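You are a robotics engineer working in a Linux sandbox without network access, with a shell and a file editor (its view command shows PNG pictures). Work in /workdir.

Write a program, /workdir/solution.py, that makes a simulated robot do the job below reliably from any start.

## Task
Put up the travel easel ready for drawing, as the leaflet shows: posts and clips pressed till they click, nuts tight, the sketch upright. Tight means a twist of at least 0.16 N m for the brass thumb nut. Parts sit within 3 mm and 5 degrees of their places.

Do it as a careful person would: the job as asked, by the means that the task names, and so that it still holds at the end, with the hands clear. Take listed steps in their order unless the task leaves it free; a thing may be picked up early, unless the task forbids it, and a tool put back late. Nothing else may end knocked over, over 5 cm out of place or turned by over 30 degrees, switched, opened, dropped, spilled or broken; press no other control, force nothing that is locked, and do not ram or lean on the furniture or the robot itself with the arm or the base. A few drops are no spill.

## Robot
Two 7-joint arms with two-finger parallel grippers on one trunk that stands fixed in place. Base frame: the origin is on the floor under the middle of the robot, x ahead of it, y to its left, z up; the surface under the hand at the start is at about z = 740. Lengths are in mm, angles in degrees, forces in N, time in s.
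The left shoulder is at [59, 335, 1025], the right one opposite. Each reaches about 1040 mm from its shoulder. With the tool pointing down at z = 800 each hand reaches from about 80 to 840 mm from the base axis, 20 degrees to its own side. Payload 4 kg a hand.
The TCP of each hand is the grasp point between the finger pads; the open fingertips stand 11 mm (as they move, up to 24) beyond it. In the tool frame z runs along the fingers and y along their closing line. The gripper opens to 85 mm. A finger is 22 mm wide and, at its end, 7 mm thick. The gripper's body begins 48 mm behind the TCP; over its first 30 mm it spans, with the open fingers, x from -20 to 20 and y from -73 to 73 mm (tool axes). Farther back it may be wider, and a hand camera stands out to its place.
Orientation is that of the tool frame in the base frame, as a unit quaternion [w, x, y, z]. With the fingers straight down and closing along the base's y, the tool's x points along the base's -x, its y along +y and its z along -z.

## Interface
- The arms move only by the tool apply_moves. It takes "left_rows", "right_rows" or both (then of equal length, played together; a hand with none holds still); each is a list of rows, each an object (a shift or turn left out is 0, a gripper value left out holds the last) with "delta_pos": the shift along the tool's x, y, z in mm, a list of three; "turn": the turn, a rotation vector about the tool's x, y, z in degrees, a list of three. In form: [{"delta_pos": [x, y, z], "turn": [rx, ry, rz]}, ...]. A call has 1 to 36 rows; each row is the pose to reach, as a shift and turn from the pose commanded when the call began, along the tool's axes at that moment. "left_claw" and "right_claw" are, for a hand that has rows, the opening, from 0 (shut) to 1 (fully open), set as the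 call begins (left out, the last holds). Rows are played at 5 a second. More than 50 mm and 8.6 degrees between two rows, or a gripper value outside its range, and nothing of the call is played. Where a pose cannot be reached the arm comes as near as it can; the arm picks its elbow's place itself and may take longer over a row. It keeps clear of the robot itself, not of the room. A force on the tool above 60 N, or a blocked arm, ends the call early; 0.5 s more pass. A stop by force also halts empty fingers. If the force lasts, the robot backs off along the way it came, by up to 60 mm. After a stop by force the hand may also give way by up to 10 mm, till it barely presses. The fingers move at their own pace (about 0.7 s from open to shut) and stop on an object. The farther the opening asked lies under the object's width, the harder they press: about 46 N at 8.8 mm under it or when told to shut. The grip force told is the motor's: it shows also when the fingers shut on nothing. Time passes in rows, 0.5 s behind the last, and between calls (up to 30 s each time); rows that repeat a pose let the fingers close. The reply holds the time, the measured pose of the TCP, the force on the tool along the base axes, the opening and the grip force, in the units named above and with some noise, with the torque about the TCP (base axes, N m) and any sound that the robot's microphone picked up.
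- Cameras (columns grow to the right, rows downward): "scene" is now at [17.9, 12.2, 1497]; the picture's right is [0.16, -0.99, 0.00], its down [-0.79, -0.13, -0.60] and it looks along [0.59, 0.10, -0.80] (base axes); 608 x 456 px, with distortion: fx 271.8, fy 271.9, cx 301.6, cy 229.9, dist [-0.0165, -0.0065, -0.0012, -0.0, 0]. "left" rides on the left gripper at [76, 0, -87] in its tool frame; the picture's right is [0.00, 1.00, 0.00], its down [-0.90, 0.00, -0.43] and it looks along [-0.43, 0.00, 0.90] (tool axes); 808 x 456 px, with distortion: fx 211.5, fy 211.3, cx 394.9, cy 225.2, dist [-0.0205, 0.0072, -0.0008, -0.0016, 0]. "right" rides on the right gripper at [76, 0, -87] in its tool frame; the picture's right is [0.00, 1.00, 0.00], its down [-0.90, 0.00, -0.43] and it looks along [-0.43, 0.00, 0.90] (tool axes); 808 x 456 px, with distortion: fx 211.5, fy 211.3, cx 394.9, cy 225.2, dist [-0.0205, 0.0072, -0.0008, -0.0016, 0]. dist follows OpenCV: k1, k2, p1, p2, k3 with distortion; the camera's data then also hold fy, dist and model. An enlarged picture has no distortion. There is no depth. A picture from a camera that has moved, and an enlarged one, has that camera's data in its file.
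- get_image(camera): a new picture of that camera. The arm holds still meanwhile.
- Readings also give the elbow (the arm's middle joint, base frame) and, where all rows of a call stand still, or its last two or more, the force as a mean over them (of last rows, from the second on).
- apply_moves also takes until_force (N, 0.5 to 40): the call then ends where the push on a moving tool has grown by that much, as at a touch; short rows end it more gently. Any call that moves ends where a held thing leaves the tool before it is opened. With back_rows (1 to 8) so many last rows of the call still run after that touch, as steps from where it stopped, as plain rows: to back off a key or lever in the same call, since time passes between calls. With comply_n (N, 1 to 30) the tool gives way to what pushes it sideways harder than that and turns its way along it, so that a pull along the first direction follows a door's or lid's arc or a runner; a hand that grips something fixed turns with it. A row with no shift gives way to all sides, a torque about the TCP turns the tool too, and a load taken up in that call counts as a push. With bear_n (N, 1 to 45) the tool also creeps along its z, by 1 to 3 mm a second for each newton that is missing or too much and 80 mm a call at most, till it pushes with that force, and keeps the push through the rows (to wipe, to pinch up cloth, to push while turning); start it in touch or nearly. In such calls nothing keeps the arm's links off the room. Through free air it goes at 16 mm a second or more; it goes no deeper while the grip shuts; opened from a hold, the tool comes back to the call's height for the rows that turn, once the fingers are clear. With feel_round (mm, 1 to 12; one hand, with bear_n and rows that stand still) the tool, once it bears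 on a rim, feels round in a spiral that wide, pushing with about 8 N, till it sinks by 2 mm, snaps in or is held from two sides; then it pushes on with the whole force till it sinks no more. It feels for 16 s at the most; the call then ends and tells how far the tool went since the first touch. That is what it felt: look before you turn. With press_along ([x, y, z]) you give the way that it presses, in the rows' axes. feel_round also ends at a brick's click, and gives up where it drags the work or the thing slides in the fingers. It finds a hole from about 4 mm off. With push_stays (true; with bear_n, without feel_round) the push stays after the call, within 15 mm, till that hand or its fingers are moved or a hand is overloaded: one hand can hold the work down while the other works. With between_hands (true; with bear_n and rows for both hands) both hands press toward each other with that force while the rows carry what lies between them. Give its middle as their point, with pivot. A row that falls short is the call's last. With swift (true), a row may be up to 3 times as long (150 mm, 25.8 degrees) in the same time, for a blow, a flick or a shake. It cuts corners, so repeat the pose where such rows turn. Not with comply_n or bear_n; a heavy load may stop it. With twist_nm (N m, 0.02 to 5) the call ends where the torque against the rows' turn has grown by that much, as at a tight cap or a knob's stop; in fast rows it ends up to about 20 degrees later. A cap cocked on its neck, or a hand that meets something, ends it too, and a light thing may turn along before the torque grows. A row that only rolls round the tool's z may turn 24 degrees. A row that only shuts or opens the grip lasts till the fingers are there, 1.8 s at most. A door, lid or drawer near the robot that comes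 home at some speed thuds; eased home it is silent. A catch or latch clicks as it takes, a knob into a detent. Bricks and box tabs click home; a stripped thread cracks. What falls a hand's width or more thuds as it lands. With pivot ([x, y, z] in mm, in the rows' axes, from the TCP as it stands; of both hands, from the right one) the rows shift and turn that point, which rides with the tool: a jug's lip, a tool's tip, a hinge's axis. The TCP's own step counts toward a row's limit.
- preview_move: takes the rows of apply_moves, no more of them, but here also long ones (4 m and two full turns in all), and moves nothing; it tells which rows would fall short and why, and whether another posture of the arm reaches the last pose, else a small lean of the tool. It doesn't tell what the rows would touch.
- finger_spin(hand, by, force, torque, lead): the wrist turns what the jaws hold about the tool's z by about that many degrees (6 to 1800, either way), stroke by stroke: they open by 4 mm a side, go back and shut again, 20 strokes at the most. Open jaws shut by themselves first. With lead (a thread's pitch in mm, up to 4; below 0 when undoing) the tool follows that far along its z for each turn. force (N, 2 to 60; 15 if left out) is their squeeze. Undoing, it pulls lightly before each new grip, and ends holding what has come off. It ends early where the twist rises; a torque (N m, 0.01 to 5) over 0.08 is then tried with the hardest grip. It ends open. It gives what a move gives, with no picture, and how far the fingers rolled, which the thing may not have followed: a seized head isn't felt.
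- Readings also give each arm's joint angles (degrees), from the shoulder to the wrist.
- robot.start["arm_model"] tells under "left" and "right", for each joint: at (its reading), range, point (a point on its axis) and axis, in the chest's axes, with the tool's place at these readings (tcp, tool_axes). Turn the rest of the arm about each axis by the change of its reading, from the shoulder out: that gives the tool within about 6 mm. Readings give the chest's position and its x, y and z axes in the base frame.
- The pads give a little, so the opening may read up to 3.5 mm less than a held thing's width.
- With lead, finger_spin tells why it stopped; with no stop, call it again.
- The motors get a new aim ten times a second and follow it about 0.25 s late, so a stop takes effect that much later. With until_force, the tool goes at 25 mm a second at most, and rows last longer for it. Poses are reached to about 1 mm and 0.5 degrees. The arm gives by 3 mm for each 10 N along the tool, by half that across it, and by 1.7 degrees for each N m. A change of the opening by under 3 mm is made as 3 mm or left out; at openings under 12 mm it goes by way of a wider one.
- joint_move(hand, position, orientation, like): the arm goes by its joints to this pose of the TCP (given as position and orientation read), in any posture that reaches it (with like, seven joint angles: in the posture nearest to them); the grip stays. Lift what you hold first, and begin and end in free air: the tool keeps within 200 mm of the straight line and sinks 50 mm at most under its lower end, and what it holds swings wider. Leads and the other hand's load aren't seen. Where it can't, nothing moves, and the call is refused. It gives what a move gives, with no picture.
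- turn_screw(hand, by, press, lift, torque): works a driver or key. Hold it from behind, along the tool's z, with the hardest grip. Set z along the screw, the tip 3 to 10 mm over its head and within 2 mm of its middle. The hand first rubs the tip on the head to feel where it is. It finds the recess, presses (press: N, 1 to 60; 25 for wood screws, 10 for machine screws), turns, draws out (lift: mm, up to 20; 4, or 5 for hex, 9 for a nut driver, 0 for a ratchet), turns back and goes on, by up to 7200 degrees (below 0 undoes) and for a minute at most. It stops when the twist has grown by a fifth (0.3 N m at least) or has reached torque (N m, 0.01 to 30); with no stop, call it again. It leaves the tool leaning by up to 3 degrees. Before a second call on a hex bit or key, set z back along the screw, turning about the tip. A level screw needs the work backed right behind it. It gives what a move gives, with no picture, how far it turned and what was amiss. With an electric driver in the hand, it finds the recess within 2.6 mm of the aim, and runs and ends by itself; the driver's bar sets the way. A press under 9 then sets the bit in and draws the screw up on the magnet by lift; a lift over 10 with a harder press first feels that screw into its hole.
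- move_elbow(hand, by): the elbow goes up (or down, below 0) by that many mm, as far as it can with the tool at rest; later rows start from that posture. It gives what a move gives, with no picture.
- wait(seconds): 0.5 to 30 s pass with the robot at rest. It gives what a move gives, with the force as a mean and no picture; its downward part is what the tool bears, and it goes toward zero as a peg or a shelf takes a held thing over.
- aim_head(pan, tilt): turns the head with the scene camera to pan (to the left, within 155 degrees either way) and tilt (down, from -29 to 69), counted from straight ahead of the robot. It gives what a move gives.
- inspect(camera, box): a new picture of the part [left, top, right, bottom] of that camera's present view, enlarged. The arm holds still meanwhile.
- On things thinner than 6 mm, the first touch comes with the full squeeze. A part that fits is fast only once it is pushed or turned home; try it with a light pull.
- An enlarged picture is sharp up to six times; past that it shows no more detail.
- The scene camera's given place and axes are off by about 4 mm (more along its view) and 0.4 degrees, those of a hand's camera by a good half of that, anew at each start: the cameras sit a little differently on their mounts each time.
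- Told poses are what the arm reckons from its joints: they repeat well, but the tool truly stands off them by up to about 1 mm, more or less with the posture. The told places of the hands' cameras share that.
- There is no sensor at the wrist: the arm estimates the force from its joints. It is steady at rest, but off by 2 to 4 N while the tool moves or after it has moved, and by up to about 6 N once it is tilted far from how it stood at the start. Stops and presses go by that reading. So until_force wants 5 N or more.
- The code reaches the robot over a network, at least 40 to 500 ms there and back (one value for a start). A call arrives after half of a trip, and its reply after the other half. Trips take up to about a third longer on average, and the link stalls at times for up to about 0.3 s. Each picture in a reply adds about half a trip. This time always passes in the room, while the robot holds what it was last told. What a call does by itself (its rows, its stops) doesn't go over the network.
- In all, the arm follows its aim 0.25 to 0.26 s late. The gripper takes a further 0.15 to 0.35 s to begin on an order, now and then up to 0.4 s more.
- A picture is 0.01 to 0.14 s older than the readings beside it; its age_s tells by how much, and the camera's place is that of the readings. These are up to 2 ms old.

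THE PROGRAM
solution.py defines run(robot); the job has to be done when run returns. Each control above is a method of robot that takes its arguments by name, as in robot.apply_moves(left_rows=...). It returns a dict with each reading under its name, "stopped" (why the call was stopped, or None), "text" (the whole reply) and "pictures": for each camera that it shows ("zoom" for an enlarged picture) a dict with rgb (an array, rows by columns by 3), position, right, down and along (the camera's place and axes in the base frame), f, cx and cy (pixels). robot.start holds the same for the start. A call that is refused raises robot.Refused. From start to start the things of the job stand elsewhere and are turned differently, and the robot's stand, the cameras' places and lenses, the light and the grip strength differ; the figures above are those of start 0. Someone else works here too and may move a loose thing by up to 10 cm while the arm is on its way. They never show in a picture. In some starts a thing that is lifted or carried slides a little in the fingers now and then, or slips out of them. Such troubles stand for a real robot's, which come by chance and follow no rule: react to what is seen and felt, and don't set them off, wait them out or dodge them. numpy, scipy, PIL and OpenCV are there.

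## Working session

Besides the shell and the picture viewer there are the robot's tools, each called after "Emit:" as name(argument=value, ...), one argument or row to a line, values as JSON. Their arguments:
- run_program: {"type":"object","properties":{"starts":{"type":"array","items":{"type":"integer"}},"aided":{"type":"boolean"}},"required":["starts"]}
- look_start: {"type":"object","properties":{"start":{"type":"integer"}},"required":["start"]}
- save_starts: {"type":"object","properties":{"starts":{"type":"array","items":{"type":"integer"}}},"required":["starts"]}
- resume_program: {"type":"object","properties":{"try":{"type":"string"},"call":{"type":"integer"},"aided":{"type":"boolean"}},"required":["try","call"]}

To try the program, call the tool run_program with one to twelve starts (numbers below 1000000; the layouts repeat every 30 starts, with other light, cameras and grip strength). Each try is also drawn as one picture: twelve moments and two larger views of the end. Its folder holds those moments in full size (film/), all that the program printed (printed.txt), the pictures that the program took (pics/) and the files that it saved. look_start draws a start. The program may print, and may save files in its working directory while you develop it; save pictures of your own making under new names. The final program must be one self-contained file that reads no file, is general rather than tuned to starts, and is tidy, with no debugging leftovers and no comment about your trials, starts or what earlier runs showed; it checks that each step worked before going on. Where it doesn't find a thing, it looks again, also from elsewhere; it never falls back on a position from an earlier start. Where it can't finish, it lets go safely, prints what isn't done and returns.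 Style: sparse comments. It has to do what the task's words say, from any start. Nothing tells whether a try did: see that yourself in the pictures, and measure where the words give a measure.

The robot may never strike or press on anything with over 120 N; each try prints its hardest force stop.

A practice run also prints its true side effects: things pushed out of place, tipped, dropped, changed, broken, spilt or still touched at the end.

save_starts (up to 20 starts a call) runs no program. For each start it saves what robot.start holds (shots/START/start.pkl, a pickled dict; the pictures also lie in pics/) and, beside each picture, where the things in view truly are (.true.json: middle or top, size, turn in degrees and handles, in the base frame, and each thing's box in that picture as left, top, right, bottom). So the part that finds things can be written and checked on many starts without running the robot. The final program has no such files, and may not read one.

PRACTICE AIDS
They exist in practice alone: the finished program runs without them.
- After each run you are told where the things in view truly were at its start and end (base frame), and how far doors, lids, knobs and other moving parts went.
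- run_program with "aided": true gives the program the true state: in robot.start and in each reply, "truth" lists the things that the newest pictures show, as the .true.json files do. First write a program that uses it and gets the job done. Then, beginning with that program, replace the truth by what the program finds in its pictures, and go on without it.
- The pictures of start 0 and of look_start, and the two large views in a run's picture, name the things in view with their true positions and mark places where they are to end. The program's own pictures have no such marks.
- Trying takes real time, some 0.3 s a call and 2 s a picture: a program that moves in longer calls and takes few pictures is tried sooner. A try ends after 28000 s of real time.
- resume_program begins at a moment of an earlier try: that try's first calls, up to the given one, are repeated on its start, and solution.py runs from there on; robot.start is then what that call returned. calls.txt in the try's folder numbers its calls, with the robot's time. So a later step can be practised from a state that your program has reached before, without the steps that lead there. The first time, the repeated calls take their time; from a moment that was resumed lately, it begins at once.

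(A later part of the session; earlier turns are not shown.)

Emit:
run_program(
  starts=[178,179,180,181,182,183,184,185,186],
)

```text
start 178: the program ran to its end; ended at 1185 s after 464 calls; force stops 0; side effects: none; picture: runs/032_start178/film.png
truly, at the start (base frame, mm): travel easel base middle [600.0, 158.0, 751.0], turned -95.0 degrees; easel cross rail middle [612.0, 374.0, 746.0], turned 2.0 degrees; sloping easel arm middle [535.0, -46.0, 762.0], turned -89.0 degrees; sloping easel arm middle [629.0, -103.0, 762.0], turned -95.0 degrees; easel ledge middle [523.0, 436.0, 752.0], turned -180.0 degrees; notched plywood board middle [616.0, 580.0, 824.0], turned -19.0 degrees; spiral drawing pad middle [597.0, 529.0, 820.0], turned -19.0 degrees; green drafting pencil middle [430.0, 202.0, 756.0], turned -85.0 degrees; blue gum eraser middle [739.0, -294.0, 753.0], turned 150.0 degrees; sealed sepia bottle middle [791.0, -229.0, 776.0], turned 42.0 degrees; short easel post middle [391.0, -105.0, 750.0], turned -99.0 degrees; short easel post middle [431.0, 63.0, 750.0], turned 177.0 degrees; tall easel post middle [559.0, -176.0, 804.0], turned -4.0 degrees; tall easel post middle [607.0, -180.0, 804.0], turned -94.0 degrees; brass thumb nut middle [376.0, -310.0, 746.0], turned -97.0 degrees; brass thumb nut middle [556.0, -243.0, 746.0], turned 155.0 degrees
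truly, at the end (base frame, mm): travel easel base middle [596.0, 159.0, 751.0], turned -95.0 degrees; easel cross rail middle [667.0, 189.0, 798.0], turned -95.0 degrees; sloping easel arm middle [602.0, 311.0, 845.0], turned -95.0 degrees; sloping easel arm middle [583.0, 81.0, 845.0], turned -95.0 degrees; easel ledge middle [525.0, 202.0, 820.0], turned -95.0 degrees; notched plywood board middle [620.0, 195.0, 850.0], turned -95.0 degrees; spiral drawing pad middle [611.0, 195.0, 859.0], turned -95.0 degrees; green drafting pencil middle [510.0, 203.0, 824.0], turned -95.0 degrees; blue gum eraser middle [570.0, 20.0, 763.0], turned 175.0 degrees; sealed sepia bottle middle [519.0, 25.0, 784.0], turned 121.0 degrees; short easel post middle [541.0, 315.0, 774.0], turned -95.0 degrees; short easel post middle [522.0, 86.0, 774.0], turned -94.0 degrees; tall easel post middle [676.0, 304.0, 806.0], turned -95.0 degrees; tall easel post middle [658.0, 75.0, 806.0], turned -95.0 degrees; brass thumb nut middle [512.0, 87.0, 832.0], turned -119.0 degrees; brass thumb nut middle [531.0, 316.0, 832.0], turned 54.0 degrees
The easel is ready.
on easel: 17, calls 464, real 1482 s

start 179: the program ran to its end; ended at 1422 s after 529 calls; force stops 0; side effects: none; picture: runs/032_start179/film.png
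truly, at the start (base frame, mm): travel easel base middle [489.0, 14.0, 751.0], turned -101.0 degrees; easel cross rail middle [470.0, 225.0, 746.0], turned 0.0 degrees; sloping easel arm middle [509.0, -191.0, 762.0], turned -89.0 degrees; sloping easel arm middle [647.0, -260.0, 762.0], turned -85.0 degrees; easel ledge middle [445.0, 301.0, 752.0], turned 9.0 degrees; notched plywood board middle [503.0, 468.0, 824.0], turned -20.0 degrees; spiral drawing pad middle [483.0, 418.0, 820.0], turned -20.0 degrees; green drafting pencil middle [312.0, -1.0, 756.0], turned -80.0 degrees; blue gum eraser middle [716.0, -331.0, 753.0], turned 155.0 degrees; sealed sepia bottle middle [564.0, -434.0, 776.0], turned 167.0 degrees; short easel post middle [333.0, -422.0, 750.0], turned -12.0 degrees; short easel post middle [491.0, -241.0, 750.0], turned -145.0 degrees; tall easel post middle [500.0, -338.0, 804.0], turned -10.0 degrees; tall easel post middle [547.0, -346.0, 804.0], turned -100.0 degrees; brass thumb nut middle [392.0, -331.0, 746.0], turned 172.0 degrees; brass thumb nut middle [516.0, -492.0, 746.0], turned -38.0 degrees
truly, at the end (base frame, mm): travel easel base middle [485.0, 17.0, 751.0], turned -99.0 degrees; easel cross rail middle [558.0, 41.0, 798.0], turned -99.0 degrees; sloping easel arm middle [502.0, 167.0, 845.0], turned -99.0 degrees; sloping easel arm middle [466.0, -60.0, 845.0], turned -99.0 degrees; easel ledge middle [417.0, 64.0, 820.0], turned -99.0 degrees; notched plywood board middle [511.0, 48.0, 850.0], turned -99.0 degrees; spiral drawing pad middle [503.0, 51.0, 859.0], turned -99.0 degrees; green drafting pencil middle [401.0, 62.0, 824.0], turned -99.0 degrees; blue gum eraser middle [448.0, -121.0, 763.0], turned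 -9.0 degrees; sealed sepia bottle middle [398.0, -112.0, 784.0], turned 131.0 degrees; short easel post middle [442.0, 177.0, 774.0], turned -99.0 degrees; short easel post middle [406.0, -51.0, 774.0], turned -99.0 degrees; tall easel post middle [540.0, -72.0, 806.0], turned -99.0 degrees; tall easel post middle [576.0, 155.0, 806.0], turned -99.0 degrees; brass thumb nut middle [396.0, -49.0, 832.0], turned 170.0 degrees; brass thumb nut middle [431.0, 178.0, 832.0], turned 59.0 degrees
the board: the board slipped out
the left clip: the clip slipped out
The easel is ready.
on easel: 17, calls 529, real 1612 s

start 180: the program ran to its end; ended at 1135 s after 432 calls; force stops 0; side effects: none; picture: runs/032_start180/film.png
truly, at the start (base frame, mm): travel easel base middle [603.0, 119.0, 751.0], turned -97.0 degrees; easel cross rail middle [567.0, 327.0, 746.0], turned -1.0 degrees; sloping easel arm middle [392.0, -270.0, 762.0], turned 171.0 degrees; sloping easel arm middle [564.0, -154.0, 762.0], turned -91.0 degrees; easel ledge middle [553.0, 392.0, 752.0], turned 3.0 degrees; notched plywood board middle [518.0, 534.0, 824.0], turned -6.0 degrees; spiral drawing pad middle [512.0, 480.0, 820.0], turned -6.0 degrees; green drafting pencil middle [439.0, 185.0, 756.0], turned -84.0 degrees; blue gum eraser middle [705.0, -315.0, 753.0], turned -159.0 degrees; sealed sepia bottle middle [493.0, -360.0, 776.0], turned 12.0 degrees; short easel post middle [507.0, -276.0, 750.0], turned 178.0 degrees; short easel post middle [437.0, 12.0, 750.0], turned 104.0 degrees; tall easel post middle [556.0, -215.0, 804.0], turned 0.0 degrees; tall easel post middle [604.0, -215.0, 804.0], turned -90.0 degrees; brass thumb nut middle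 [430.0, -136.0, 746.0], turned 179.0 degrees; brass thumb nut middle [449.0, -60.0, 746.0], turned -145.0 degrees
truly, at the end (base frame, mm): travel easel base middle [596.0, 122.0, 751.0], turned -96.0 degrees; easel cross rail middle [668.0, 150.0, 798.0], turned -96.0 degrees; sloping easel arm middle [605.0, 273.0, 845.0], turned -96.0 degrees; sloping easel arm middle [580.0, 44.0, 845.0], turned -96.0 degrees; easel ledge middle [525.0, 166.0, 820.0], turned -96.0 degrees; notched plywood board middle [621.0, 156.0, 850.0], turned -96.0 degrees; spiral drawing pad middle [612.0, 156.0, 859.0], turned -96.0 degrees; green drafting pencil middle [511.0, 166.0, 824.0], turned -96.0 degrees; blue gum eraser middle [565.0, -16.0, 763.0], turned -6.0 degrees; sealed sepia bottle middle [515.0, -10.0, 784.0], turned 101.0 degrees; short easel post middle [545.0, 280.0, 774.0], turned -96.0 degrees; short easel post middle [519.0, 51.0, 774.0], turned -96.0 degrees; tall easel post middle [680.0, 265.0, 806.0], turned -96.0 degrees; tall easel post middle [654.0, 36.0, 806.0], turned -96.0 degrees; brass thumb nut middle [535.0, 281.0, 832.0], turned -119.0 degrees; brass thumb nut middle [509.0, 52.0, 832.0], turned -173.0 degrees
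The easel is ready.
on easel: 17, calls 432, real 1507 s

start 181: the program ran to its end; ended at 1283 s after 495 calls; force stops 0; side effects: none; picture: runs/032_start181/film.png
truly, at the start (base frame, mm): travel easel base middle [650.0, 108.0, 751.0], turned -83.0 degrees; easel cross rail middle [629.0, 322.0, 746.0], turned 0.0 degrees; sloping easel arm middle [654.0, -96.0, 762.0], turned -91.0 degrees; sloping easel arm middle [615.0, -353.0, 762.0], turned -157.0 degrees; easel ledge middle [714.0, 400.0, 752.0], turned -5.0 degrees; notched plywood board middle [597.0, 537.0, 824.0], turned -8.0 degrees; spiral drawing pad middle [588.0, 484.0, 820.0], turned -8.0 degrees; green drafting pencil middle [495.0, 162.0, 756.0], turned -104.0 degrees; blue gum eraser middle [441.0, -288.0, 753.0], turned -151.0 degrees; sealed sepia bottle middle [448.0, -159.0, 776.0], turned -24.0 degrees; short easel post middle [428.0, -8.0, 750.0], turned -45.0 degrees; short easel post middle [504.0, -298.0, 750.0], turned -118.0 degrees; tall easel post middle [608.0, -179.0, 804.0], turned -14.0 degrees; tall easel post middle [655.0, -191.0, 804.0], turned -104.0 degrees; brass thumb nut middle [497.0, -69.0, 746.0], turned -153.0 degrees; brass thumb nut middle [426.0, -84.0, 746.0], turned -165.0 degrees
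truly, at the end (base frame, mm): travel easel base middle [647.0, 110.0, 751.0], turned -81.0 degrees; easel cross rail middle [709.0, 155.0, 798.0], turned 99.0 degrees; sloping easel arm middle [652.0, 31.0, 845.0], turned -81.0 degrees; sloping easel arm middle [617.0, 258.0, 845.0], turned -81.0 degrees; easel ledge middle [567.0, 134.0, 820.0], turned -81.0 degrees; notched plywood board middle [662.0, 150.0, 850.0], turned -81.0 degrees; spiral drawing pad middle [653.0, 148.0, 859.0], turned -81.0 degrees; green drafting pencil middle [552.0, 132.0, 824.0], turned -81.0 degrees; blue gum eraser middle [654.0, -31.0, 763.0], turned 9.0 degrees; sealed sepia bottle middle [603.0, -40.0, 784.0], turned -54.0 degrees; short easel post middle [592.0, 22.0, 774.0], turned -81.0 degrees; short easel post middle [556.0, 249.0, 774.0], turned -81.0 degrees; tall easel post middle [691.0, 270.0, 806.0], turned -81.0 degrees; tall easel post middle [726.0, 42.0, 806.0], turned -81.0 degrees; brass thumb nut middle [546.0, 247.0, 832.0], turned -167.0 degrees; brass thumb nut middle [582.0, 20.0, 832.0], turned -86.0 degrees
the ledge: the ledge slipped out
the left clip: the clip did not come between the fingers
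The easel is ready.
on easel: 17, calls 493, real 1558 s

start 182: the program ran to its end; ended at 1330 s after 517 calls; force stops 0; side effects: none; picture: runs/032_start182/film.png
truly, at the start (base frame, mm): travel easel base middle [562.0, -50.0, 751.0], turned -90.0 degrees; easel cross rail middle [575.0, 169.0, 746.0], turned -3.0 degrees; sloping easel arm middle [800.0, -401.0, 762.0], turned -168.0 degrees; sloping easel arm middle [506.0, -272.0, 762.0], turned 88.0 degrees; easel ledge middle [584.0, 240.0, 752.0], turned 2.0 degrees; notched plywood board middle [593.0, 368.0, 824.0], turned 7.0 degrees; spiral drawing pad middle [598.0, 315.0, 820.0], turned 7.0 degrees; green drafting pencil middle [437.0, -5.0, 756.0], turned -89.0 degrees; blue gum eraser middle [388.0, -38.0, 753.0], turned 99.0 degrees; sealed sepia bottle middle [530.0, -461.0, 776.0], turned 164.0 degrees; short easel post middle [426.0, -390.0, 750.0], turned 6.0 degrees; short easel post middle [699.0, -167.0, 750.0], turned 67.0 degrees; tall easel post middle [548.0, -370.0, 804.0], turned -1.0 degrees; tall easel post middle [596.0, -370.0, 804.0], turned -91.0 degrees; brass thumb nut middle [730.0, -248.0, 746.0], turned -50.0 degrees; brass thumb nut middle [415.0, -483.0, 746.0], turned -32.0 degrees
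truly, at the end (base frame, mm): travel easel base middle [556.0, -55.0, 751.0], turned -89.0 degrees; easel cross rail middle [624.0, -18.0, 798.0], turned -89.0 degrees; sloping easel arm middle [550.0, -134.0, 845.0], turned -89.0 degrees; sloping easel arm middle [548.0, 96.0, 845.0], turned -89.0 degrees; easel ledge middle [481.0, -20.0, 820.0], turned -89.0 degrees; notched plywood board middle [577.0, -20.0, 850.0], turned -89.0 degrees; spiral drawing pad middle [568.0, -19.0, 859.0], turned -89.0 degrees; green drafting pencil middle [467.0, -20.0, 824.0], turned -89.0 degrees; blue gum eraser middle [543.0, -197.0, 763.0], turned 1.0 degrees; sealed sepia bottle middle [492.0, -197.0, 784.0], turned 97.0 degrees; short easel post middle [489.0, -135.0, 774.0], turned -89.0 degrees; short easel post middle [487.0, 95.0, 774.0], turned -89.0 degrees; tall easel post middle [623.0, 97.0, 806.0], turned -89.0 degrees; tall easel post middle [625.0, -133.0, 806.0], turned -89.0 degrees; brass thumb nut middle [479.0, -135.0, 832.0], turned -84.0 degrees; brass thumb nut middle [476.0, 95.0, 832.0], turned 60.0 degrees
the left arm: the arm slipped out
The easel is ready.
on easel: 17, calls 517, real 1693 s

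start 183: the program ran to its end; ended at 1443 s after 542 calls; force stops 0; side effects: none; picture: runs/032_start183/film.png
truly, at the start (base frame, mm): travel easel base middle [563.0, 67.0, 751.0], turned -88.0 degrees; easel cross rail middle [584.0, 269.0, 746.0], turned 1.0 degrees; sloping easel arm middle [379.0, 116.0, 762.0], turned 1.0 degrees; sloping easel arm middle [595.0, -212.0, 762.0], turned -90.0 degrees; easel ledge middle [589.0, 361.0, 752.0], turned -11.0 degrees; notched plywood board middle [681.0, 506.0, 824.0], turned -2.0 degrees; spiral drawing pad middle [678.0, 452.0, 820.0], turned -2.0 degrees; green drafting pencil middle [434.0, 35.0, 756.0], turned -93.0 degrees; blue gum eraser middle [431.0, -117.0, 753.0], turned 64.0 degrees; sealed sepia bottle middle [715.0, -10.0, 776.0], turned -14.0 degrees; short easel post middle [707.0, -333.0, 750.0], turned -4.0 degrees; short easel post middle [651.0, -410.0, 750.0], turned -69.0 degrees; tall easel post middle [521.0, -262.0, 804.0], turned 0.0 degrees; tall easel post middle [569.0, -262.0, 804.0], turned -90.0 degrees; brass thumb nut middle [383.0, -271.0, 746.0], turned 165.0 degrees; brass thumb nut middle [621.0, -164.0, 746.0], turned 117.0 degrees
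truly, at the end (base frame, mm): travel easel base middle [559.0, 68.0, 751.0], turned -86.0 degrees; easel cross rail middle [624.0, 108.0, 798.0], turned -85.0 degrees; sloping easel arm middle [540.0, 218.0, 845.0], turned -86.0 degrees; sloping easel arm middle [558.0, -12.0, 845.0], turned -86.0 degrees; easel ledge middle [482.0, 97.0, 820.0], turned -86.0 degrees; notched plywood board middle [577.0, 105.0, 850.0], turned -86.0 degrees; spiral drawing pad middle [568.0, 104.0, 859.0], turned -86.0 degrees; green drafting pencil middle [467.0, 97.0, 824.0], turned -86.0 degrees; blue gum eraser middle [555.0, -75.0, 763.0], turned 4.0 degrees; sealed sepia bottle middle [504.0, -78.0, 784.0], turned -15.0 degrees; short easel post middle [497.0, -16.0, 774.0], turned -85.0 degrees; short easel post middle [479.0, 213.0, 774.0], turned -86.0 degrees; tall easel post middle [615.0, 223.0, 806.0], turned -85.0 degrees; tall easel post middle [633.0, -6.0, 806.0], turned -85.0 degrees; brass thumb nut middle [469.0, 212.0, 832.0], turned 164.0 degrees; brass thumb nut middle [487.0, -17.0, 832.0], turned 12.0 degrees
the left nut: the nut slipped out
the right nut: the nut did not come between the fingers
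The easel is ready.
on easel: 17, calls 542, real 1709 s

start 184: the program ran to its end; ended at 1272 s after 490 calls; force stops 0; side effects: none; picture: runs/032_start184/film.png
truly, at the start (base frame, mm): travel easel base middle [421.0, -29.0, 751.0], turned -93.0 degrees; easel cross rail middle [361.0, 178.0, 746.0], turned -2.0 degrees; sloping easel arm middle [402.0, -244.0, 762.0], turned -81.0 degrees; sloping easel arm middle [428.0, -302.0, 762.0], turned -90.0 degrees; easel ledge middle [412.0, 246.0, 752.0], turned -3.0 degrees; notched plywood board middle [455.0, 390.0, 824.0], turned 18.0 degrees; spiral drawing pad middle [471.0, 338.0, 820.0], turned 18.0 degrees; green drafting pencil middle [269.0, 52.0, 756.0], turned -100.0 degrees; blue gum eraser middle [254.0, -240.0, 753.0], turned 159.0 degrees; sealed sepia bottle middle [267.0, -308.0, 776.0], turned -114.0 degrees; short easel post middle [592.0, -248.0, 750.0], turned -51.0 degrees; short easel post middle [518.0, -485.0, 750.0], turned 122.0 degrees; tall easel post middle [393.0, -364.0, 804.0], turned 3.0 degrees; tall easel post middle [441.0, -362.0, 804.0], turned -87.0 degrees; brass thumb nut middle [237.0, -121.0, 746.0], turned 118.0 degrees; brass thumb nut middle [341.0, -487.0, 746.0], turned 147.0 degrees
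truly, at the end (base frame, mm): travel easel base middle [417.0, -29.0, 751.0], turned -92.0 degrees; easel cross rail middle [487.0, 4.0, 798.0], turned 88.0 degrees; sloping easel arm middle [407.0, -107.0, 845.0], turned -93.0 degrees; sloping easel arm middle [416.0, 122.0, 845.0], turned -92.0 degrees; easel ledge middle [344.0, 10.0, 820.0], turned -92.0 degrees; notched plywood board middle [439.0, 6.0, 850.0], turned -92.0 degrees; spiral drawing pad middle [431.0, 8.0, 859.0], turned -92.0 degrees; green drafting pencil middle [329.0, 11.0, 824.0], turned -92.0 degrees; blue gum eraser middle [396.0, -170.0, 763.0], turned 177.0 degrees; sealed sepia bottle middle [345.0, -168.0, 784.0], turned -64.0 degrees; short easel post middle [356.0, 125.0, 774.0], turned -92.0 degrees; short easel post middle [346.0, -105.0, 774.0], turned -92.0 degrees; tall easel post middle [482.0, -111.0, 806.0], turned -92.0 degrees; tall easel post middle [491.0, 119.0, 806.0], turned -92.0 degrees; brass thumb nut middle [335.0, -104.0, 832.0], turned -168.0 degrees; brass thumb nut middle [345.0, 125.0, 832.0], turned -126.0 degrees
The easel is ready.
on easel: 17, calls 490, real 1617 s

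start 185: the program ran to its end; ended at 1385 s after 468 calls; force stops 0; side effects: none; picture: runs/032_start185/film.png
truly, at the start (base frame, mm): travel easel base middle [461.0, 125.0, 751.0], turned -90.0 degrees; easel cross rail middle [435.0, 341.0, 746.0], turned 4.0 degrees; sloping easel arm middle [425.0, -347.0, 762.0], turned 102.0 degrees; sloping easel arm middle [464.0, -161.0, 762.0], turned -91.0 degrees; easel ledge middle [528.0, 433.0, 752.0], turned 7.0 degrees; notched plywood board middle [420.0, 573.0, 824.0], turned 7.0 degrees; spiral drawing pad middle [425.0, 519.0, 820.0], turned 7.0 degrees; green drafting pencil middle [331.0, 168.0, 756.0], turned -93.0 degrees; blue gum eraser middle [344.0, -129.0, 753.0], turned 88.0 degrees; sealed sepia bottle middle [622.0, 134.0, 776.0], turned 129.0 degrees; short easel post middle [274.0, 56.0, 750.0], turned 113.0 degrees; short easel post middle [531.0, -93.0, 750.0], turned -90.0 degrees; tall easel post middle [499.0, -211.0, 804.0], turned -1.0 degrees; tall easel post middle [547.0, -212.0, 804.0], turned -91.0 degrees; brass thumb nut middle [635.0, -141.0, 746.0], turned -81.0 degrees; brass thumb nut middle [476.0, -268.0, 746.0], turned 95.0 degrees
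truly, at the end (base frame, mm): travel easel base middle [453.0, 126.0, 751.0], turned -90.0 degrees; easel cross rail middle [522.0, 162.0, 798.0], turned -90.0 degrees; sloping easel arm middle [446.0, 277.0, 845.0], turned -90.0 degrees; sloping easel arm middle [446.0, 47.0, 845.0], turned -90.0 degrees; easel ledge middle [378.0, 162.0, 820.0], turned -90.0 degrees; notched plywood board middle [474.0, 161.0, 850.0], turned -90.0 degrees; spiral drawing pad middle [465.0, 164.0, 859.0], turned -90.0 degrees; green drafting pencil middle [363.0, 162.0, 824.0], turned -90.0 degrees; blue gum eraser middle [438.0, -15.0, 763.0], turned 0.0 degrees; sealed sepia bottle middle [387.0, -14.0, 784.0], turned 140.0 degrees; short easel post middle [385.0, 47.0, 774.0], turned -89.0 degrees; short easel post middle [385.0, 277.0, 774.0], turned -90.0 degrees; tall easel post middle [521.0, 277.0, 806.0], turned -89.0 degrees; tall easel post middle [521.0, 47.0, 806.0], turned -90.0 degrees; brass thumb nut middle [375.0, 47.0, 832.0], turned -92.0 degrees; brass thumb nut middle [375.0, 277.0, 832.0], turned 4.0 degrees
the left short post: the short post did not come between the fingers
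the ledge: the ledge slipped out
The easel is ready.
on easel: 17, calls 468, real 1655 s

start 186: the program ran to its end; ended at 1187 s after 451 calls; force stops 0; side effects: none; picture: runs/032_start186/film.png
truly, at the start (base frame, mm): travel easel base middle [472.0, 44.0, 751.0], turned -96.0 degrees; easel cross rail middle [465.0, 262.0, 746.0], turned -2.0 degrees; sloping easel arm middle [381.0, -469.0, 762.0], turned -76.0 degrees; sloping easel arm middle [512.0, -179.0, 762.0], turned -92.0 degrees; easel ledge middle [469.0, 332.0, 752.0], turned 0.0 degrees; notched plywood board middle [429.0, 473.0, 824.0], turned 14.0 degrees; spiral drawing pad middle [441.0, 420.0, 820.0], turned 14.0 degrees; green drafting pencil middle [300.0, 80.0, 756.0], turned -96.0 degrees; blue gum eraser middle [314.0, -248.0, 753.0], turned 88.0 degrees; sealed sepia bottle middle [680.0, -232.0, 776.0], turned -153.0 degrees; short easel post middle [608.0, -368.0, 750.0], turned -101.0 degrees; short easel post middle [624.0, -92.0, 750.0], turned -137.0 degrees; tall easel post middle [461.0, -270.0, 804.0], turned -5.0 degrees; tall easel post middle [509.0, -275.0, 804.0], turned -95.0 degrees; brass thumb nut middle [331.0, -57.0, 746.0], turned -127.0 degrees; brass thumb nut middle [261.0, -57.0, 746.0], turned 59.0 degrees
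truly, at the end (base frame, mm): travel easel base middle [467.0, 46.0, 751.0], turned -93.0 degrees; easel cross rail middle [536.0, 78.0, 798.0], turned -93.0 degrees; sloping easel arm middle [456.0, -32.0, 845.0], turned -93.0 degrees; sloping easel arm middle [468.0, 197.0, 845.0], turned -93.0 degrees; easel ledge middle [394.0, 87.0, 820.0], turned -93.0 degrees; notched plywood board middle [490.0, 80.0, 850.0], turned -93.0 degrees; spiral drawing pad middle [481.0, 83.0, 859.0], turned -93.0 degrees; green drafting pencil middle [380.0, 86.0, 824.0], turned -93.0 degrees; blue gum eraser middle [444.0, -94.0, 763.0], turned 177.0 degrees; sealed sepia bottle middle [393.0, -90.0, 784.0], turned -7.0 degrees; short easel post middle [395.0, -29.0, 774.0], turned -93.0 degrees; short easel post middle [407.0, 201.0, 774.0], turned -93.0 degrees; tall easel post middle [543.0, 193.0, 806.0], turned -93.0 degrees; tall easel post middle [530.0, -36.0, 806.0], turned -93.0 degrees; brass thumb nut middle [397.0, 201.0, 832.0], turned -161.0 degrees; brass thumb nut middle [385.0, -28.0, 832.0], turned -170.0 degrees
The easel is ready.
on easel: 17, calls 451, real 1475 s
```

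```bash
cd /workdir/dev; cat ver.py; python ver.py <<'EOF'
178 541 315 522 86 676 304 658 75 525 202 620 195 611 195 510 203
179 442 177 406 -51 540 -72 576 155 417 64 511 48 503 51 401 62
180 545 280 519 51 680 265 654 36 525 166 621 156 612 156 511 166
181 592 22 556 249 691 270 726 42 567 134 662 150 653 148 552 132
182 489 -135 487 95 623 97 625 -133 481 -20 577 -20 568 -19 467 -20
183 497 -16 479 213 615 223 633 -6 482 97 577 105 568 104 467 97
184 356 125 346 -105 482 -111 491 119 344 10 439 6 431 8 329 11
185 385 47 385 277 521 277 521 47 378 162 474 161 465 164 363 162
186 395 -29 407 201 543 193 530 -36 394 87 490 80 481 83 380 86
EOF
ls ../runs/032_start179 | head -30; cat lg.sh lg2.sh
```

```text
"""ver.py: lines 'name  4 posts(x y)  ledge board pad pencil (x y)' -> offsets in the easel's frame"""
import sys, numpy as np
for l in sys.stdin:
    n,*v=l.split(); P=np.array(v,float).reshape(-1,2); posts=P[:4]; c=posts.mean(0)
    s=posts[:2].mean(0); t=posts[2:].mean(0); a=posts[0]-posts[1]; b=posts[2]-posts[3]; a*=-np.sign(a[1]); b*=-np.sign(b[1])
    X=(a+b)/np.linalg.norm(a+b); Y=np.array([-X[1],X[0]])
    print(n,' '.join(f"{k} {(p-c)@X:+.1f},{(p-c)@Y:.1f}" for k,p in zip(('ledge','board','pad','pencil'),P[4:])))
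178 ledge -1.0,-74.6 board -1.7,20.7 pad -0.9,11.7 pencil -0.8,-89.6
179 ledge -0.0,-74.9 board +1.1,20.4 pad -0.6,12.0 pencil +4.4,-90.4
180 ledge +0.5,-74.9 board -0.4,21.6 pad +0.6,12.6 pencil +2.0,-88.8
181 ledge +0.2,-75.2 board -1.0,21.2 pad -0.4,12.0 pencil -0.2,-90.3
182 ledge +0.3,-75.0 board +1.2,21.0 pad +0.1,12.0 pencil +0.2,-89.0
183 ledge +0.7,-74.3 board +0.2,21.1 pad +0.4,12.0 pencil -0.5,-89.2
184 ledge +0.1,-74.8 board +0.2,20.3 pad -1.5,12.2 pencil -0.3,-89.8
185 ledge +0.0,-75.0 board +1.0,21.0 pad -2.0,12.0 pencil +0.0,-90.0
186 ledge -0.7,-74.9 board +1.1,21.3 pad -1.4,12.2 pencil +1.1,-88.8
calls.txt
film
film.png
log.txt
look1.pkl
look101.pkl
look108.pkl
look114.pkl
look121.pkl
look129.pkl
look137.pkl
look144.pkl
look149.pkl
look156.pkl
look161.pkl
look166.pkl
look173.pkl
look178.pkl
look181.pkl
look188.pkl
look193.pkl
look2.pkl
look20.pkl
look200.pkl
look207.pkl
look209.pkl
look214.pkl
look220.pkl
look228.pkl
look23.pkl
#!/bin/bash
# lg.sh run [from-pattern] : compact log
cd /workdir/runs/$1; awk -v p="${2:-=== step}" 'index($0,p){f=1} f' log.txt | grep -v "^  File\|^    [a-z~_]\|preview_move {'[a-z_]*': [0-9]*}$" | sed "s/apply_moves //; s/'//g; s/left_rows: /L/; s/right_rows: /R/; s/left_claw/claw/; s/right_claw/claw/" | cut -c1-${3:-230}
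#!/bin/bash
# lg2.sh run from to : terse log between call numbers
cd /workdir/runs/$1; awk -v a="$2" -v b="$3" '$1 ~ /^#/ && substr($1,2)+0 >= a {f=1} f{ if ($1 ~ /^#/ && substr($1,2)+0 > b) exit; print}' log.txt | grep -v "^  File\|^    [a-z~_]\|preview_move {'[a-z_]*': [0-9]*}$\|^> \(measure\|let_go\|put\|insert\|check\)" | sed "s/apply_moves //; s/'//g; s/left_rows: /L/; s/right_rows: /R/; s/left_claw/claw/; s/right_claw/claw/; s/ t[0-9]* p/ p/; s/the commanded pose is now the measured one//g; s/the force on the tool changed by as much as was asked/touch/g; s/| stopped in row.*touch;//; s/stopped in row//; s/^  *//" | if [ -z "$5" ]; then sed 's/ j\[[-0-9,]*\]//'; else cat; fi | cut -c1-${4:-200}
```

View /workdir/runs/032_start179/film.png

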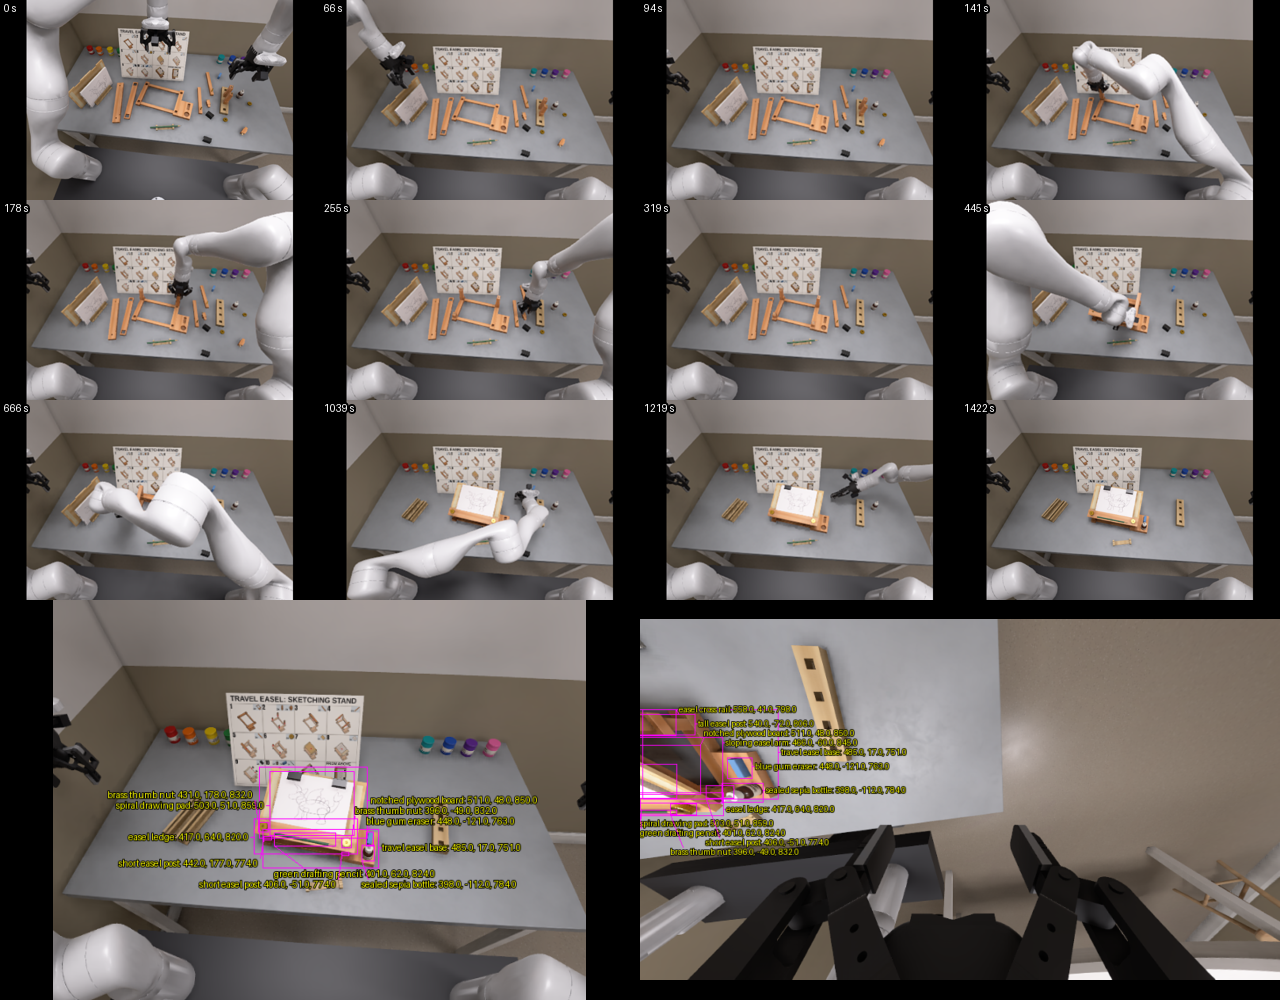

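```bash
cd /workdir/dev; ./lg.sh 032_start179 "=== step 16" 220 | head -60; grep -n "pencil" b_models.py
```

```text
=== step 16 the pencil call 508 real 1583
> put the pencil
> attempt the pencil 
   plan pencil at [312.   2. 756.] up [  0   0 100] cost 0.0 0.2s [(0, 1, L, 0, 0.0, 0.0)]
> take left pencil   
> send_home right
   #510 {R15, claw: 1.0} t1387 p[399.9,-570.6,1028.3] F[0.5,1.2,0.3] w84.8 g0.0 j[-31,16,6,91,-2,74,28]
   #512 {L21, claw: 1.0} t1393 p[318.1,37.1,856.8] F[0.8,4.2,-1.1] w85.1 g0.1 j[35,28,-18,112,12,42,15]
   #513 {L3, claw: 1.0} t1394 p[311.5,2.2,846.1] F[-0.1,3.1,1.0] w85.1 g0.0 j[39,31,-19,109,14,42,15]
   #515 {L5, claw: 0.2} t1397 p[312.5,0.3,808.3] F[-0.7,3.3,-0.3] w16.6 g0.1 j[40,35,-17,111,16,36,13]
   #516 {L14, until_force: 9} t1401 p[311.9,-0.9,774.4] F[0.9,3.9,-0.3] w16.6 g0.2 j[42,39,-15,112,18,31,11]
     feel left -0.0
   #517 {L1, claw: 0.0} t1402 p[312.1,-1.0,774.7] F[1.3,3.6,0.0] w8.3 g42.1 j[42,39,-15,112,18,31,12]
   #518 {L5} t1404 p[311.5,-1.3,809.4] F[1.1,2.8,-0.4] w8.3 g41.9 j[41,35,-17,111,16,36,13]
     fits 0.75/0.84 0.72/0.84 0.71/0.84 0.72/0.84 0.81/0.84 0.74/0.84 0.64/0.71 0.66/0.77 0.64/0.71 0.59/0.74 0.66/0.77 0.63/0.72
     took True [-0.8  0.1 19. ] r[179.8  -0.9   0. ]
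   #520 {L9} t1407 p[402.6,66.5,865.1] F[1.9,2.7,1.2] w8.3 g41.5 j[21,31,-24,104,17,47,46]
> aim left the pencil
> measure_load left 
     fits 0.89/0.70 0.69/0.71 0.54/0.72 0.81/0.69 0.95/0.75 0.81/0.73
     held [-5.3  0.  22.8] r[179.8   0.   -0.1]
> measure_easel   
     fits 0.99/0.65
     easel [491.1  52.  740.4] r[  0.  -0. -99.]
   #522 {L2} t1409 p[401.7,60.2,869.2] F[2.3,3.2,0.6] w8.3 g41.9 j[22,31,-24,103,16,48,46]
> aim left the pencil
> measure_load left 
     fits 0.86/0.78 0.66/0.75 0.62/0.72 0.92/0.69 0.87/0.70 0.89/0.74
     held [-5.3 -0.1 22.3] r[179.8   0.1  -0. ]
> measure_easel   
     fits 0.79/0.65 0.80/0.69 0.44/0.64 0.55/0.61 0.79/0.65 0.43/0.59
     easel [491.   51.8 740.1] r[ -0.  -0. -99.]
   #524 {L8, until_force: 7} t1413 p[401.4,60.6,854.0] F[-0.4,1.3,0.6] w8.3 g41.7 j[22,33,-23,104,17,46,45]
     feel left -0.2
> let_go left
   #525 {L1, claw: 0.22} t1414 p[401.3,60.6,854.0] F[-0.5,1.3,0.6] w18.9 g0.1 j[22,33,-23,104,17,46,45]
   #526 {L6} t1416 p[401.2,60.8,924.2] F[0.6,4.5,-0.2] w18.9 g0.0 j[20,27,-26,99,13,57,48]
> check the pencil left
> measure_easel  
     fits 0.89/0.71 0.86/0.71 0.63/0.71 0.43/0.69 0.92/0.71 0.27/0.62
     easel [491.1  52.  740.3] r[  0.   0. -99.]
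     fits 0.89/0.71 0.86/0.71 0.63/0.71 0.43/0.69 0.92/0.71 0.27/0.62 0.82/0.85
     check the pencil off 0.2 [-0.2  0.1  0.1 -0.   0.   0. ] 0.82 0.85
> send_home left
   #529 {L16, claw: 1.0} t1422 p[401.3,569.6,1029.6] F[2.5,3.6,2.0] w85.1 g0.1 j[-28,16,10,91,-3,74,29]
80:def pencil_shape():
118:    'pencil': pencil_shape(),
131:    'cradle': [('pencil', shift(4, 0, 15.7))],
237:    ('pencil', grips([(x, 0, 0) for x in (0, -20, 20, -42, 42, -64, 60)], [(Y, 7)], (4.5, 2.2), 30, rolls=PENCIL_ROLLS)),
241:        'clip': [np.eye(4), turn(Y, 180)], 'pencil': PENCIL_ROLLS}
242:TWINS = dict(SAME, rail=flips('rail'), eraser=flips('eraser'), pencil=[turn(X, 60 * k) for k in range(6)])
244:         'arm': yaws(2), 'ledge': yaws(2), 'pencil': yaws(2), 'cradle': yaws(2),
```

```bash
cd /workdir/dev; cat b_models.py
```

```text
# ---------------------------------------------------------------- the parts
# The easel's frame lies on the table between the four sockets: x to the right, y to the back.

SLOPE = 25.0
DECK = 22.0
POST_X, POST_Y = 115.0, 68.0
SHORT_RISE = 30.0
TALL_RISE = SHORT_RISE + 2 * POST_Y * np.tan(np.radians(SLOPE))
COLLAR = 30.0
RAMP = shift(z=DECK + (SHORT_RISE + TALL_RISE) / 2) @ turn(X, SLOPE)
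STUD_Y, ARM_THICK, LEDGE_THICK = -67.3, 15.6, 18.0
STUDS = RAMP @ shift(0, STUD_Y, ARM_THICK)
LEDGE = STUDS @ shift(y=-1)  # it slides down the slope by the play of its holes
FACE = LEDGE @ shift(y=20)
NOTCH_X, NOTCH_Y = 65.0, 150.0


def post_shape(rise, collar):
    top = shift(z=rise) @ turn(X, SLOPE)
    lean = np.tan(np.radians(SLOPE))
    neck = [(x, y, rise + y * lean - 2.4) for x in (-10, 10) for y in (-10, 10)]
    crown = carry(top, box((-8.5, 8.5), (-9.5, 9.5), (0,)))
    solids = [(np.vstack([square(10, 0), neck, crown]), 'wood'),
              (np.vstack([square(7, 0), square(7, -13.4), square(5, -16.1)]), 'wood'),
              (carry(top, lathe((4.04, 0), (4.04, 8.5), (2.3, 10.2), n=16)), 'pale')]
    if collar:
        solids.append((box((-13, 13), (-10, 10), (0, COLLAR)), 'wood'))
    return Shape(solids, step=0.8)


def base_shape():
    solids = [(box((x - 13, x + 13), (-90, 90), (3, DECK)), 'wood') for x in (-POST_X, POST_X)]
    solids += [(box((-102, 102), (y - 8.8, y + 8.8), (7, 17)), 'wood') for y in (-72, 72)]
    solids += [(box((x - 1, x + 1), (-70, 70), (0, 3)), None) for x in (-POST_X, POST_X)]
    solids.append((box((128, 200), (-90, 16), (3, DECK)), 'wood'))
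    rims = [oblong((x - 7.3, x + 7.3), (y - 7.3, y + 7.3), DECK)
            for x in (-POST_X, POST_X) for y in (-POST_Y, POST_Y)]
    rims += [oblong((169.4, 184.6), (-35.6, 5.6), DECK), circle(15.3, DECK, (177, -66))]
    return Shape(solids, [(rim, Z) for rim in rims], step=1.5)


def rail_shape():
    rims = [(oblong((x - 10.7, x + 10.7), (-10.7, 10.7), z), side * Z)
            for x in (-POST_X, POST_X) for z, side in ((0, -1), (12, 1))]
    return Shape([(box((-133, 133), (-17, 17), (0, 12)), 'wood')], rims)


def arm_shape():
    solids = [(box((-10, 10), (-91, 97), (0, ARM_THICK)), 'wood'),
              (lathe((3, ARM_THICK), (3, 43.2), (2.3, 44), at=(0, STUD_Y), n=12), 'brass')]
    return Shape(solids, [(circle(4.6, 0, (0, y)), -Z) for y in (-75, 75)])


def ledge_shape():
    solids = [(box((-140, 140), (-22, 20), (0, LEDGE_THICK)), 'wood'),
              (box((-98, 98), (-22, -17), (LEDGE_THICK, 25)), 'wood')]
    return Shape(solids, [(circle(3.8, z, (x, 0)), side * Z)
                          for x in (-POST_X, POST_X) for z, side in ((0, -1), (LEDGE_THICK, 1))])


def board_shape():
    solids = [(box((-140, 140), (0, NOTCH_Y), (0, 6)), 'pale')]
    for low, high in (((-140, -85.5), (-140, -89)), ((-44.5, 44.5), (-41, 41)), ((85.5, 140), (89, 140))):
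        solids.append((np.vstack([box(low, (NOTCH_Y,), (0, 6)), box(high, (157,), (0, 6))]), 'pale'))
    solids += [(box((x - 5, x + 5), (27, 116), (-8, 0)), 'wood') for x in (-98.5, 98.5)]
    return Shape(solids, step=2.0)


def clip_shape():
    solids = [(box((-20, 20), (0, 1.6), (-9.5, 9.5)), 'black')]
    for side in (-1, 1):
        wall = [(0, 7.9), (0, 9.5), (-19.2, 7.9), (-19.2, 9.5)]
        flare = [(-19.2, 7.9), (-19.2, 9.5), (-24.8, 10.5), (-24.8, 12.1)]
        solids += [(prism(np.multiply(part, (1, side)), (-20, 20)), 'black') for part in (wall, flare)]
    return Shape(solids, step=0.8)


def pencil_shape():
    along = turn(Y, 90)
    return Shape([(carry(along, lathe((4, -86), (4, 68), n=6)), 'green'),
                  (carry(along, lathe((3.5, 68), (1, 82), n=12)), 'pale'),
                  (carry(along, lathe((1, 82), (0.3, 86), n=6)), None)])


def holder_shape():
    rims = [(oblong((x - 7.6, x + 7.6), (-7.6, 7.6), 20), Z) for x in (-72, -24, 24, 72)]
    return Shape([(box((-96, 96), (-22, 22), (0, 20)), 'pale')], rims, step=1.5)


def leaflet_shape():
    page = shift(z=4.4) @ turn(X, 60)
    solids = [(carry(page, box((-210, 210), (0, 300), (0, 3))), 'white'), (box((-209, 209), (4, 180), (0, 3)), None),
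              (prism([(8, 3), (172, 3), (140, 235)], (-128, 128)), None)]
    return Shape(solids, [(carry(page, oblong((-201, 201), (6.7, 269), 3)), page[:3, 2])], step=4)


SHAPES = {
    'base': base_shape(),
    'tall post': post_shape(TALL_RISE, True),
    'short post': post_shape(SHORT_RISE, False),
    'rail': rail_shape(),
    'arm': arm_shape(),
    'ledge': ledge_shape(),
    'nut': Shape([(lathe((11.2, 3), (11.8, 3.6), (11.8, 12.4), (11.2, 13)), 'brass'),
                  (lathe((7.4, 0), (7.4, 3)), 'brass')],
                 [(circle(3.3, 0), -Z), (circle(3.3, 13), Z)], step=0.8),
    'board': board_shape(),
    'pad': Shape([(box((-105, 105), (0, 148), (0, 9)), 'white')], step=2.0),
    'clip': clip_shape(),
    'bottle': Shape([(lathe((13, 0), (14.5, 2), (14.5, 7)), 'black'), (lathe((14.5, 7), (14.5, 31)), None),
                     (lathe((14.5, 31), (14.5, 38), (12, 43), (8, 45.7)), 'sepia'),
                     (lathe((10.1, 45.7), (10.1, 58), (5, 60)), 'white'),
                     (lathe((5, 60), (3, 72), n=12), 'white')], step=1.0),
    'eraser': Shape([(np.vstack([box((-7, 7), (-19, 19), (1, 25)), box((-6, 6), (-20, 20), (1, 25)),
                                box((-6, 6), (-19, 19), (0, 26))]), 'blue')], step=0.8),
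    'pencil': pencil_shape(),
    'holder': holder_shape(),
    'cradle': Shape([(box((x - 5, x + 5), y, z), 'pale') for x in (-45, 45)
                     for y, z in (((-15, 15), (0, 12)), ((-8, -5), (12, 19)), ((5, 8), (12, 19)))]
                    + [(box((-40, 40), (-10, 10), (0, 3)), 'pale')]),
    'rack': Shape([(box((-75, 75), (-76, 16), (0, 6)), None)]
                  + [(box((-75, 75), (y - 3, y + 3), (6, 28)), 'pale') for y in (-65, -46, -11, 5)], step=3),
    'leaflet': leaflet_shape(),
}
UPRIGHT = turn(X, 90)
RIDERS = {
    'rack': [('board', shift(z=6) @ UPRIGHT), ('pad', shift(0, -51, 6) @ UPRIGHT)],
    'holder': [('tall post', shift(x, 0, 20)) for x in (-24, 24)],
    'cradle': [('pencil', shift(4, 0, 15.7))],
}


MOUNT = frame((75.6, 0, -86), (-0.9027, 0, -0.4303), (-0.4303, 0, 0.9027))


def fingertip(width):
    """How far the fingertips stand beyond the TCP at this opening."""
    return np.sqrt(57.13 ** 2 - (min(width, 85) / 2 - 4.93) ** 2) - 32.4


def open_pads():
    """The edges of the open finger pads that the hand's camera sees free of the linkage."""
    tip = fingertip(85)
    arc = [(6 + 5 * np.cos(a), tip - 5 + 5 * np.sin(a)) for a in np.radians([0, 22.5, 45, 67.5, 90])]
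    outline = [(x * side, z) for x, z in [(11, tip - 30), *arc] for side in (-1, 1)]
    pads = Shape([([(x, side * y, z) for x, z in outline for y in (42.7, 49.3)], 'black')
                  for side in (-1, 1)], step=0.5)
    x, _, z = pads.edges[:, :3].T
    pads.edges = pads.edges[(z > tip - 9) | (x < -10.9) & (z > tip - 29)]
    return pads


@functools.cache
def gripper(width, cameras=True):
    """The gripper at an opening, with the wrist and what stands out from it, in the tool's frame."""
    tip, gap = fingertip(width), width / 2
    arc = [(6 + 5 * np.cos(a), tip - 5 + 5 * np.sin(a)) for a in np.radians([0, 45, 90])]
    pad = [(x * side, y, z) for x, z in [(11, tip - 38), *arc] for side in (-1, 1) for y in (gap, gap + 6.6)]
    finger = prism([(gap + 6, tip - 5), (gap + 10, tip - 10), (gap + 15, tip - 32), (gap + 6, tip - 38)], (-8, 8))
    knuckle = prism([(gap + 6, tip - 38), (gap + 15, tip - 30), (gap + 30, tip - 47), (gap + 31, tip - 55),
                     (62 + width / 14, -66 - width / 4), (30, -95)], (-14, 14))
    link = prism([(gap + 3, tip - 42), (gap + 13, tip - 42), (20, -80), (6, -72)], (-20, 20))
    solids = [np.multiply(part, (1, side, 1)) for part in (pad, finger, knuckle, link) for side in (-1, 1)]
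    solids.append(np.vstack([box((-22, 22), (-38, 38), (-56,)), lathe((45, -100), (47, -360), n=8)]))
    if cameras:
        solids += [box((-60, -30), (-22, 22), (-128, -82)), box((40, 95), (-17, 17), (-118, -80)),
                   box((0, 84), (-47, 47), (-165, -130))]
    return Shape([(solid, 'black') for solid in solids])


# ---------------------------------------------------------------- how the parts are held

SPARE = 10.0


def yaws(count):
    return [turn(Z, 360 * k / count) for k in range(count)]


def grips(points, spans, bites, leans=60, toward=-Z, rolls=(np.eye(4),), skews=(), makeshift=False):
    """Rows for Grips. spans: closing line and width; bites: how far the fingertips go past the point."""
    rows = []
    for point, (line, width), lean, bite, side, roll, skew in itertools.product(
            points, spans, range(-leans, leans + 1, 15), bites, (1, -1), rolls, (0, *skews)):
        T = roll @ frame(point, side * line, carry(turn(line, lean), toward)) @ turn(X, skew)
        cost = 0.15 * (bites[0] - bite) + 0.02 * np.linalg.norm(np.subtract(point, points[0])) + 0.25 * abs(skew)
        rows.append((T @ shift(z=bite - fingertip(width)), width, abs(lean), makeshift or skew != 0, cost + 2 * makeshift))
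    return rows


class Grips:
    """Tool poses in a part's frame, each with the width between the pads and a cost.

    A makeshift grip only serves to fetch a part that lies awkwardly and to set it down elsewhere.
    """

    def __init__(self, shape, groups):
        rows = [(T, width, *rest) for T, width, *rest in itertools.chain(*groups)
                if gap(gripper(round(width + SPARE)), T, shape.skin(4)[:, :3]) > 2.5]
        self.poses, self.widths, self.leans, self.makeshift, self.costs = map(np.array, zip(*rows))


def flips(kind):
    middle = shift(*SHAPES[kind].middle)
    return [np.eye(4)] + [middle @ turn(axis, 180) @ inv(middle) for axis in (X, Y, Z)]


def round_spans(width):
    return [(T[:3, 0], width) for T in yaws(12)[:6]]


PENCIL_ROLLS = [turn(X, roll) for roll in (0, -30, 30, -60, 60, -15, 15)]
GRIPS = {kind: Grips(SHAPES[kind], groups) for kind, *groups in [
    ('tall post', grips([(0, 0, 64)], [(X, 20), (Y, 20)], (11, 6, 3), 135, skews=(-15, 15)),
     grips([(0, 0, 45), (0, 0, 82)], [(X, 20), (Y, 20)], (3,), 135, makeshift=True),
     grips([(0, 0, 12)], [(X, 26), (Y, 20)], (3,), 135, makeshift=True)),
    ('short post', grips([(0, 0, 15)], [(X, 20), (Y, 20)], (9, 6, 3), 135, skews=(-15, 15))),
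    ('rail', grips([(x, 0, 6) for x in (0, -28, 28, -56, 56, -84, 84)], [(Y, 34)], (4.3, 2.6, 0.5), 45)),
    ('arm', grips([(0, y, 7.5) for y in (0, -25, 25, 50)], [(X, 20)], (5.5, 4, 2, 0), 45, skews=(-12, 12)),
     grips([(0, STUD_Y, 33)], [(Y, 6)], (3.5,), 90, makeshift=True),
     *(grips([(0, y, 7.8) for y in (0, -35, 45)], [(Z, ARM_THICK)], (2,), 30, way, makeshift=True) for way in (X, -X))),
    ('ledge', grips([(x, -1, 9) for x in (0, -36, 36, -72, 72)], [(Y, 42)], (7, 5, 3), 45)),
    ('nut', grips([(0, 0, 8)], round_spans(23.6), (5.5, 2.5, 0.5), 45),
     grips([(0, 0, 5), (0, 0, 8)], [(Y, 23.6)], (3, 0.5), 120, Z, makeshift=True)),
    ('board', grips([(0, 135, 3)], [(Z, 6)], (4,), 45, -Y)),
    ('pad', grips([(0, 126, 4.5)], [(Z, 9)], (4,), 45, -Y)),
    ('clip', grips([(0, 2.5, z) for z in (-8, 8)], [(X, 40)], (7.5,), 90, -Y, skews=(-12, 12)),
     grips([(0, -14, z) for z in (-4, 4)], [(X, 40)], (7.5, 4), 90, Y, makeshift=True),
     grips([(x, -8, 0) for x in (-12, 12)], [(Z, 19)], (6, 2), 180, -Y, makeshift=True)),
    ('eraser', grips([(0, 0, 21)], [(X, 14), (Y, 40)], (5, 3, 0), 45),
     grips([(0, 0, 17)], [(X, 14), (Y, 40)], (3, 1), 135, makeshift=True),
     grips([(0, 0, 13)], [(Z, 26)], (3,), 135, X, makeshift=True)),
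    ('bottle', grips([(0, 0, 32)], round_spans(29), (7, 3)),
     grips([(0, 0, 26)], [(Y, 29)], (7, 3), 120, Z, makeshift=True)),
    ('pencil', grips([(x, 0, 0) for x in (0, -20, 20, -42, 42, -64, 60)], [(Y, 7)], (4.5, 2.2), 30, rolls=PENCIL_ROLLS)),
]}
# Turns that suit a part's seat as well, that leave its shape as it is, and that leave it much alike from afar.
SAME = {'rail': yaws(2), 'nut': yaws(12), 'bottle': yaws(12), 'eraser': yaws(2),
        'clip': [np.eye(4), turn(Y, 180)], 'pencil': PENCIL_ROLLS}
TWINS = dict(SAME, rail=flips('rail'), eraser=flips('eraser'), pencil=[turn(X, 60 * k) for k in range(6)])
ALIKE = {'tall post': yaws(4), 'short post': yaws(4) + [turn(X, 180) @ T for T in yaws(4)],
         'arm': yaws(2), 'ledge': yaws(2), 'pencil': yaws(2), 'cradle': yaws(2),
         'clip': [turn(X, 90 * k) for k in range(4)]}
```

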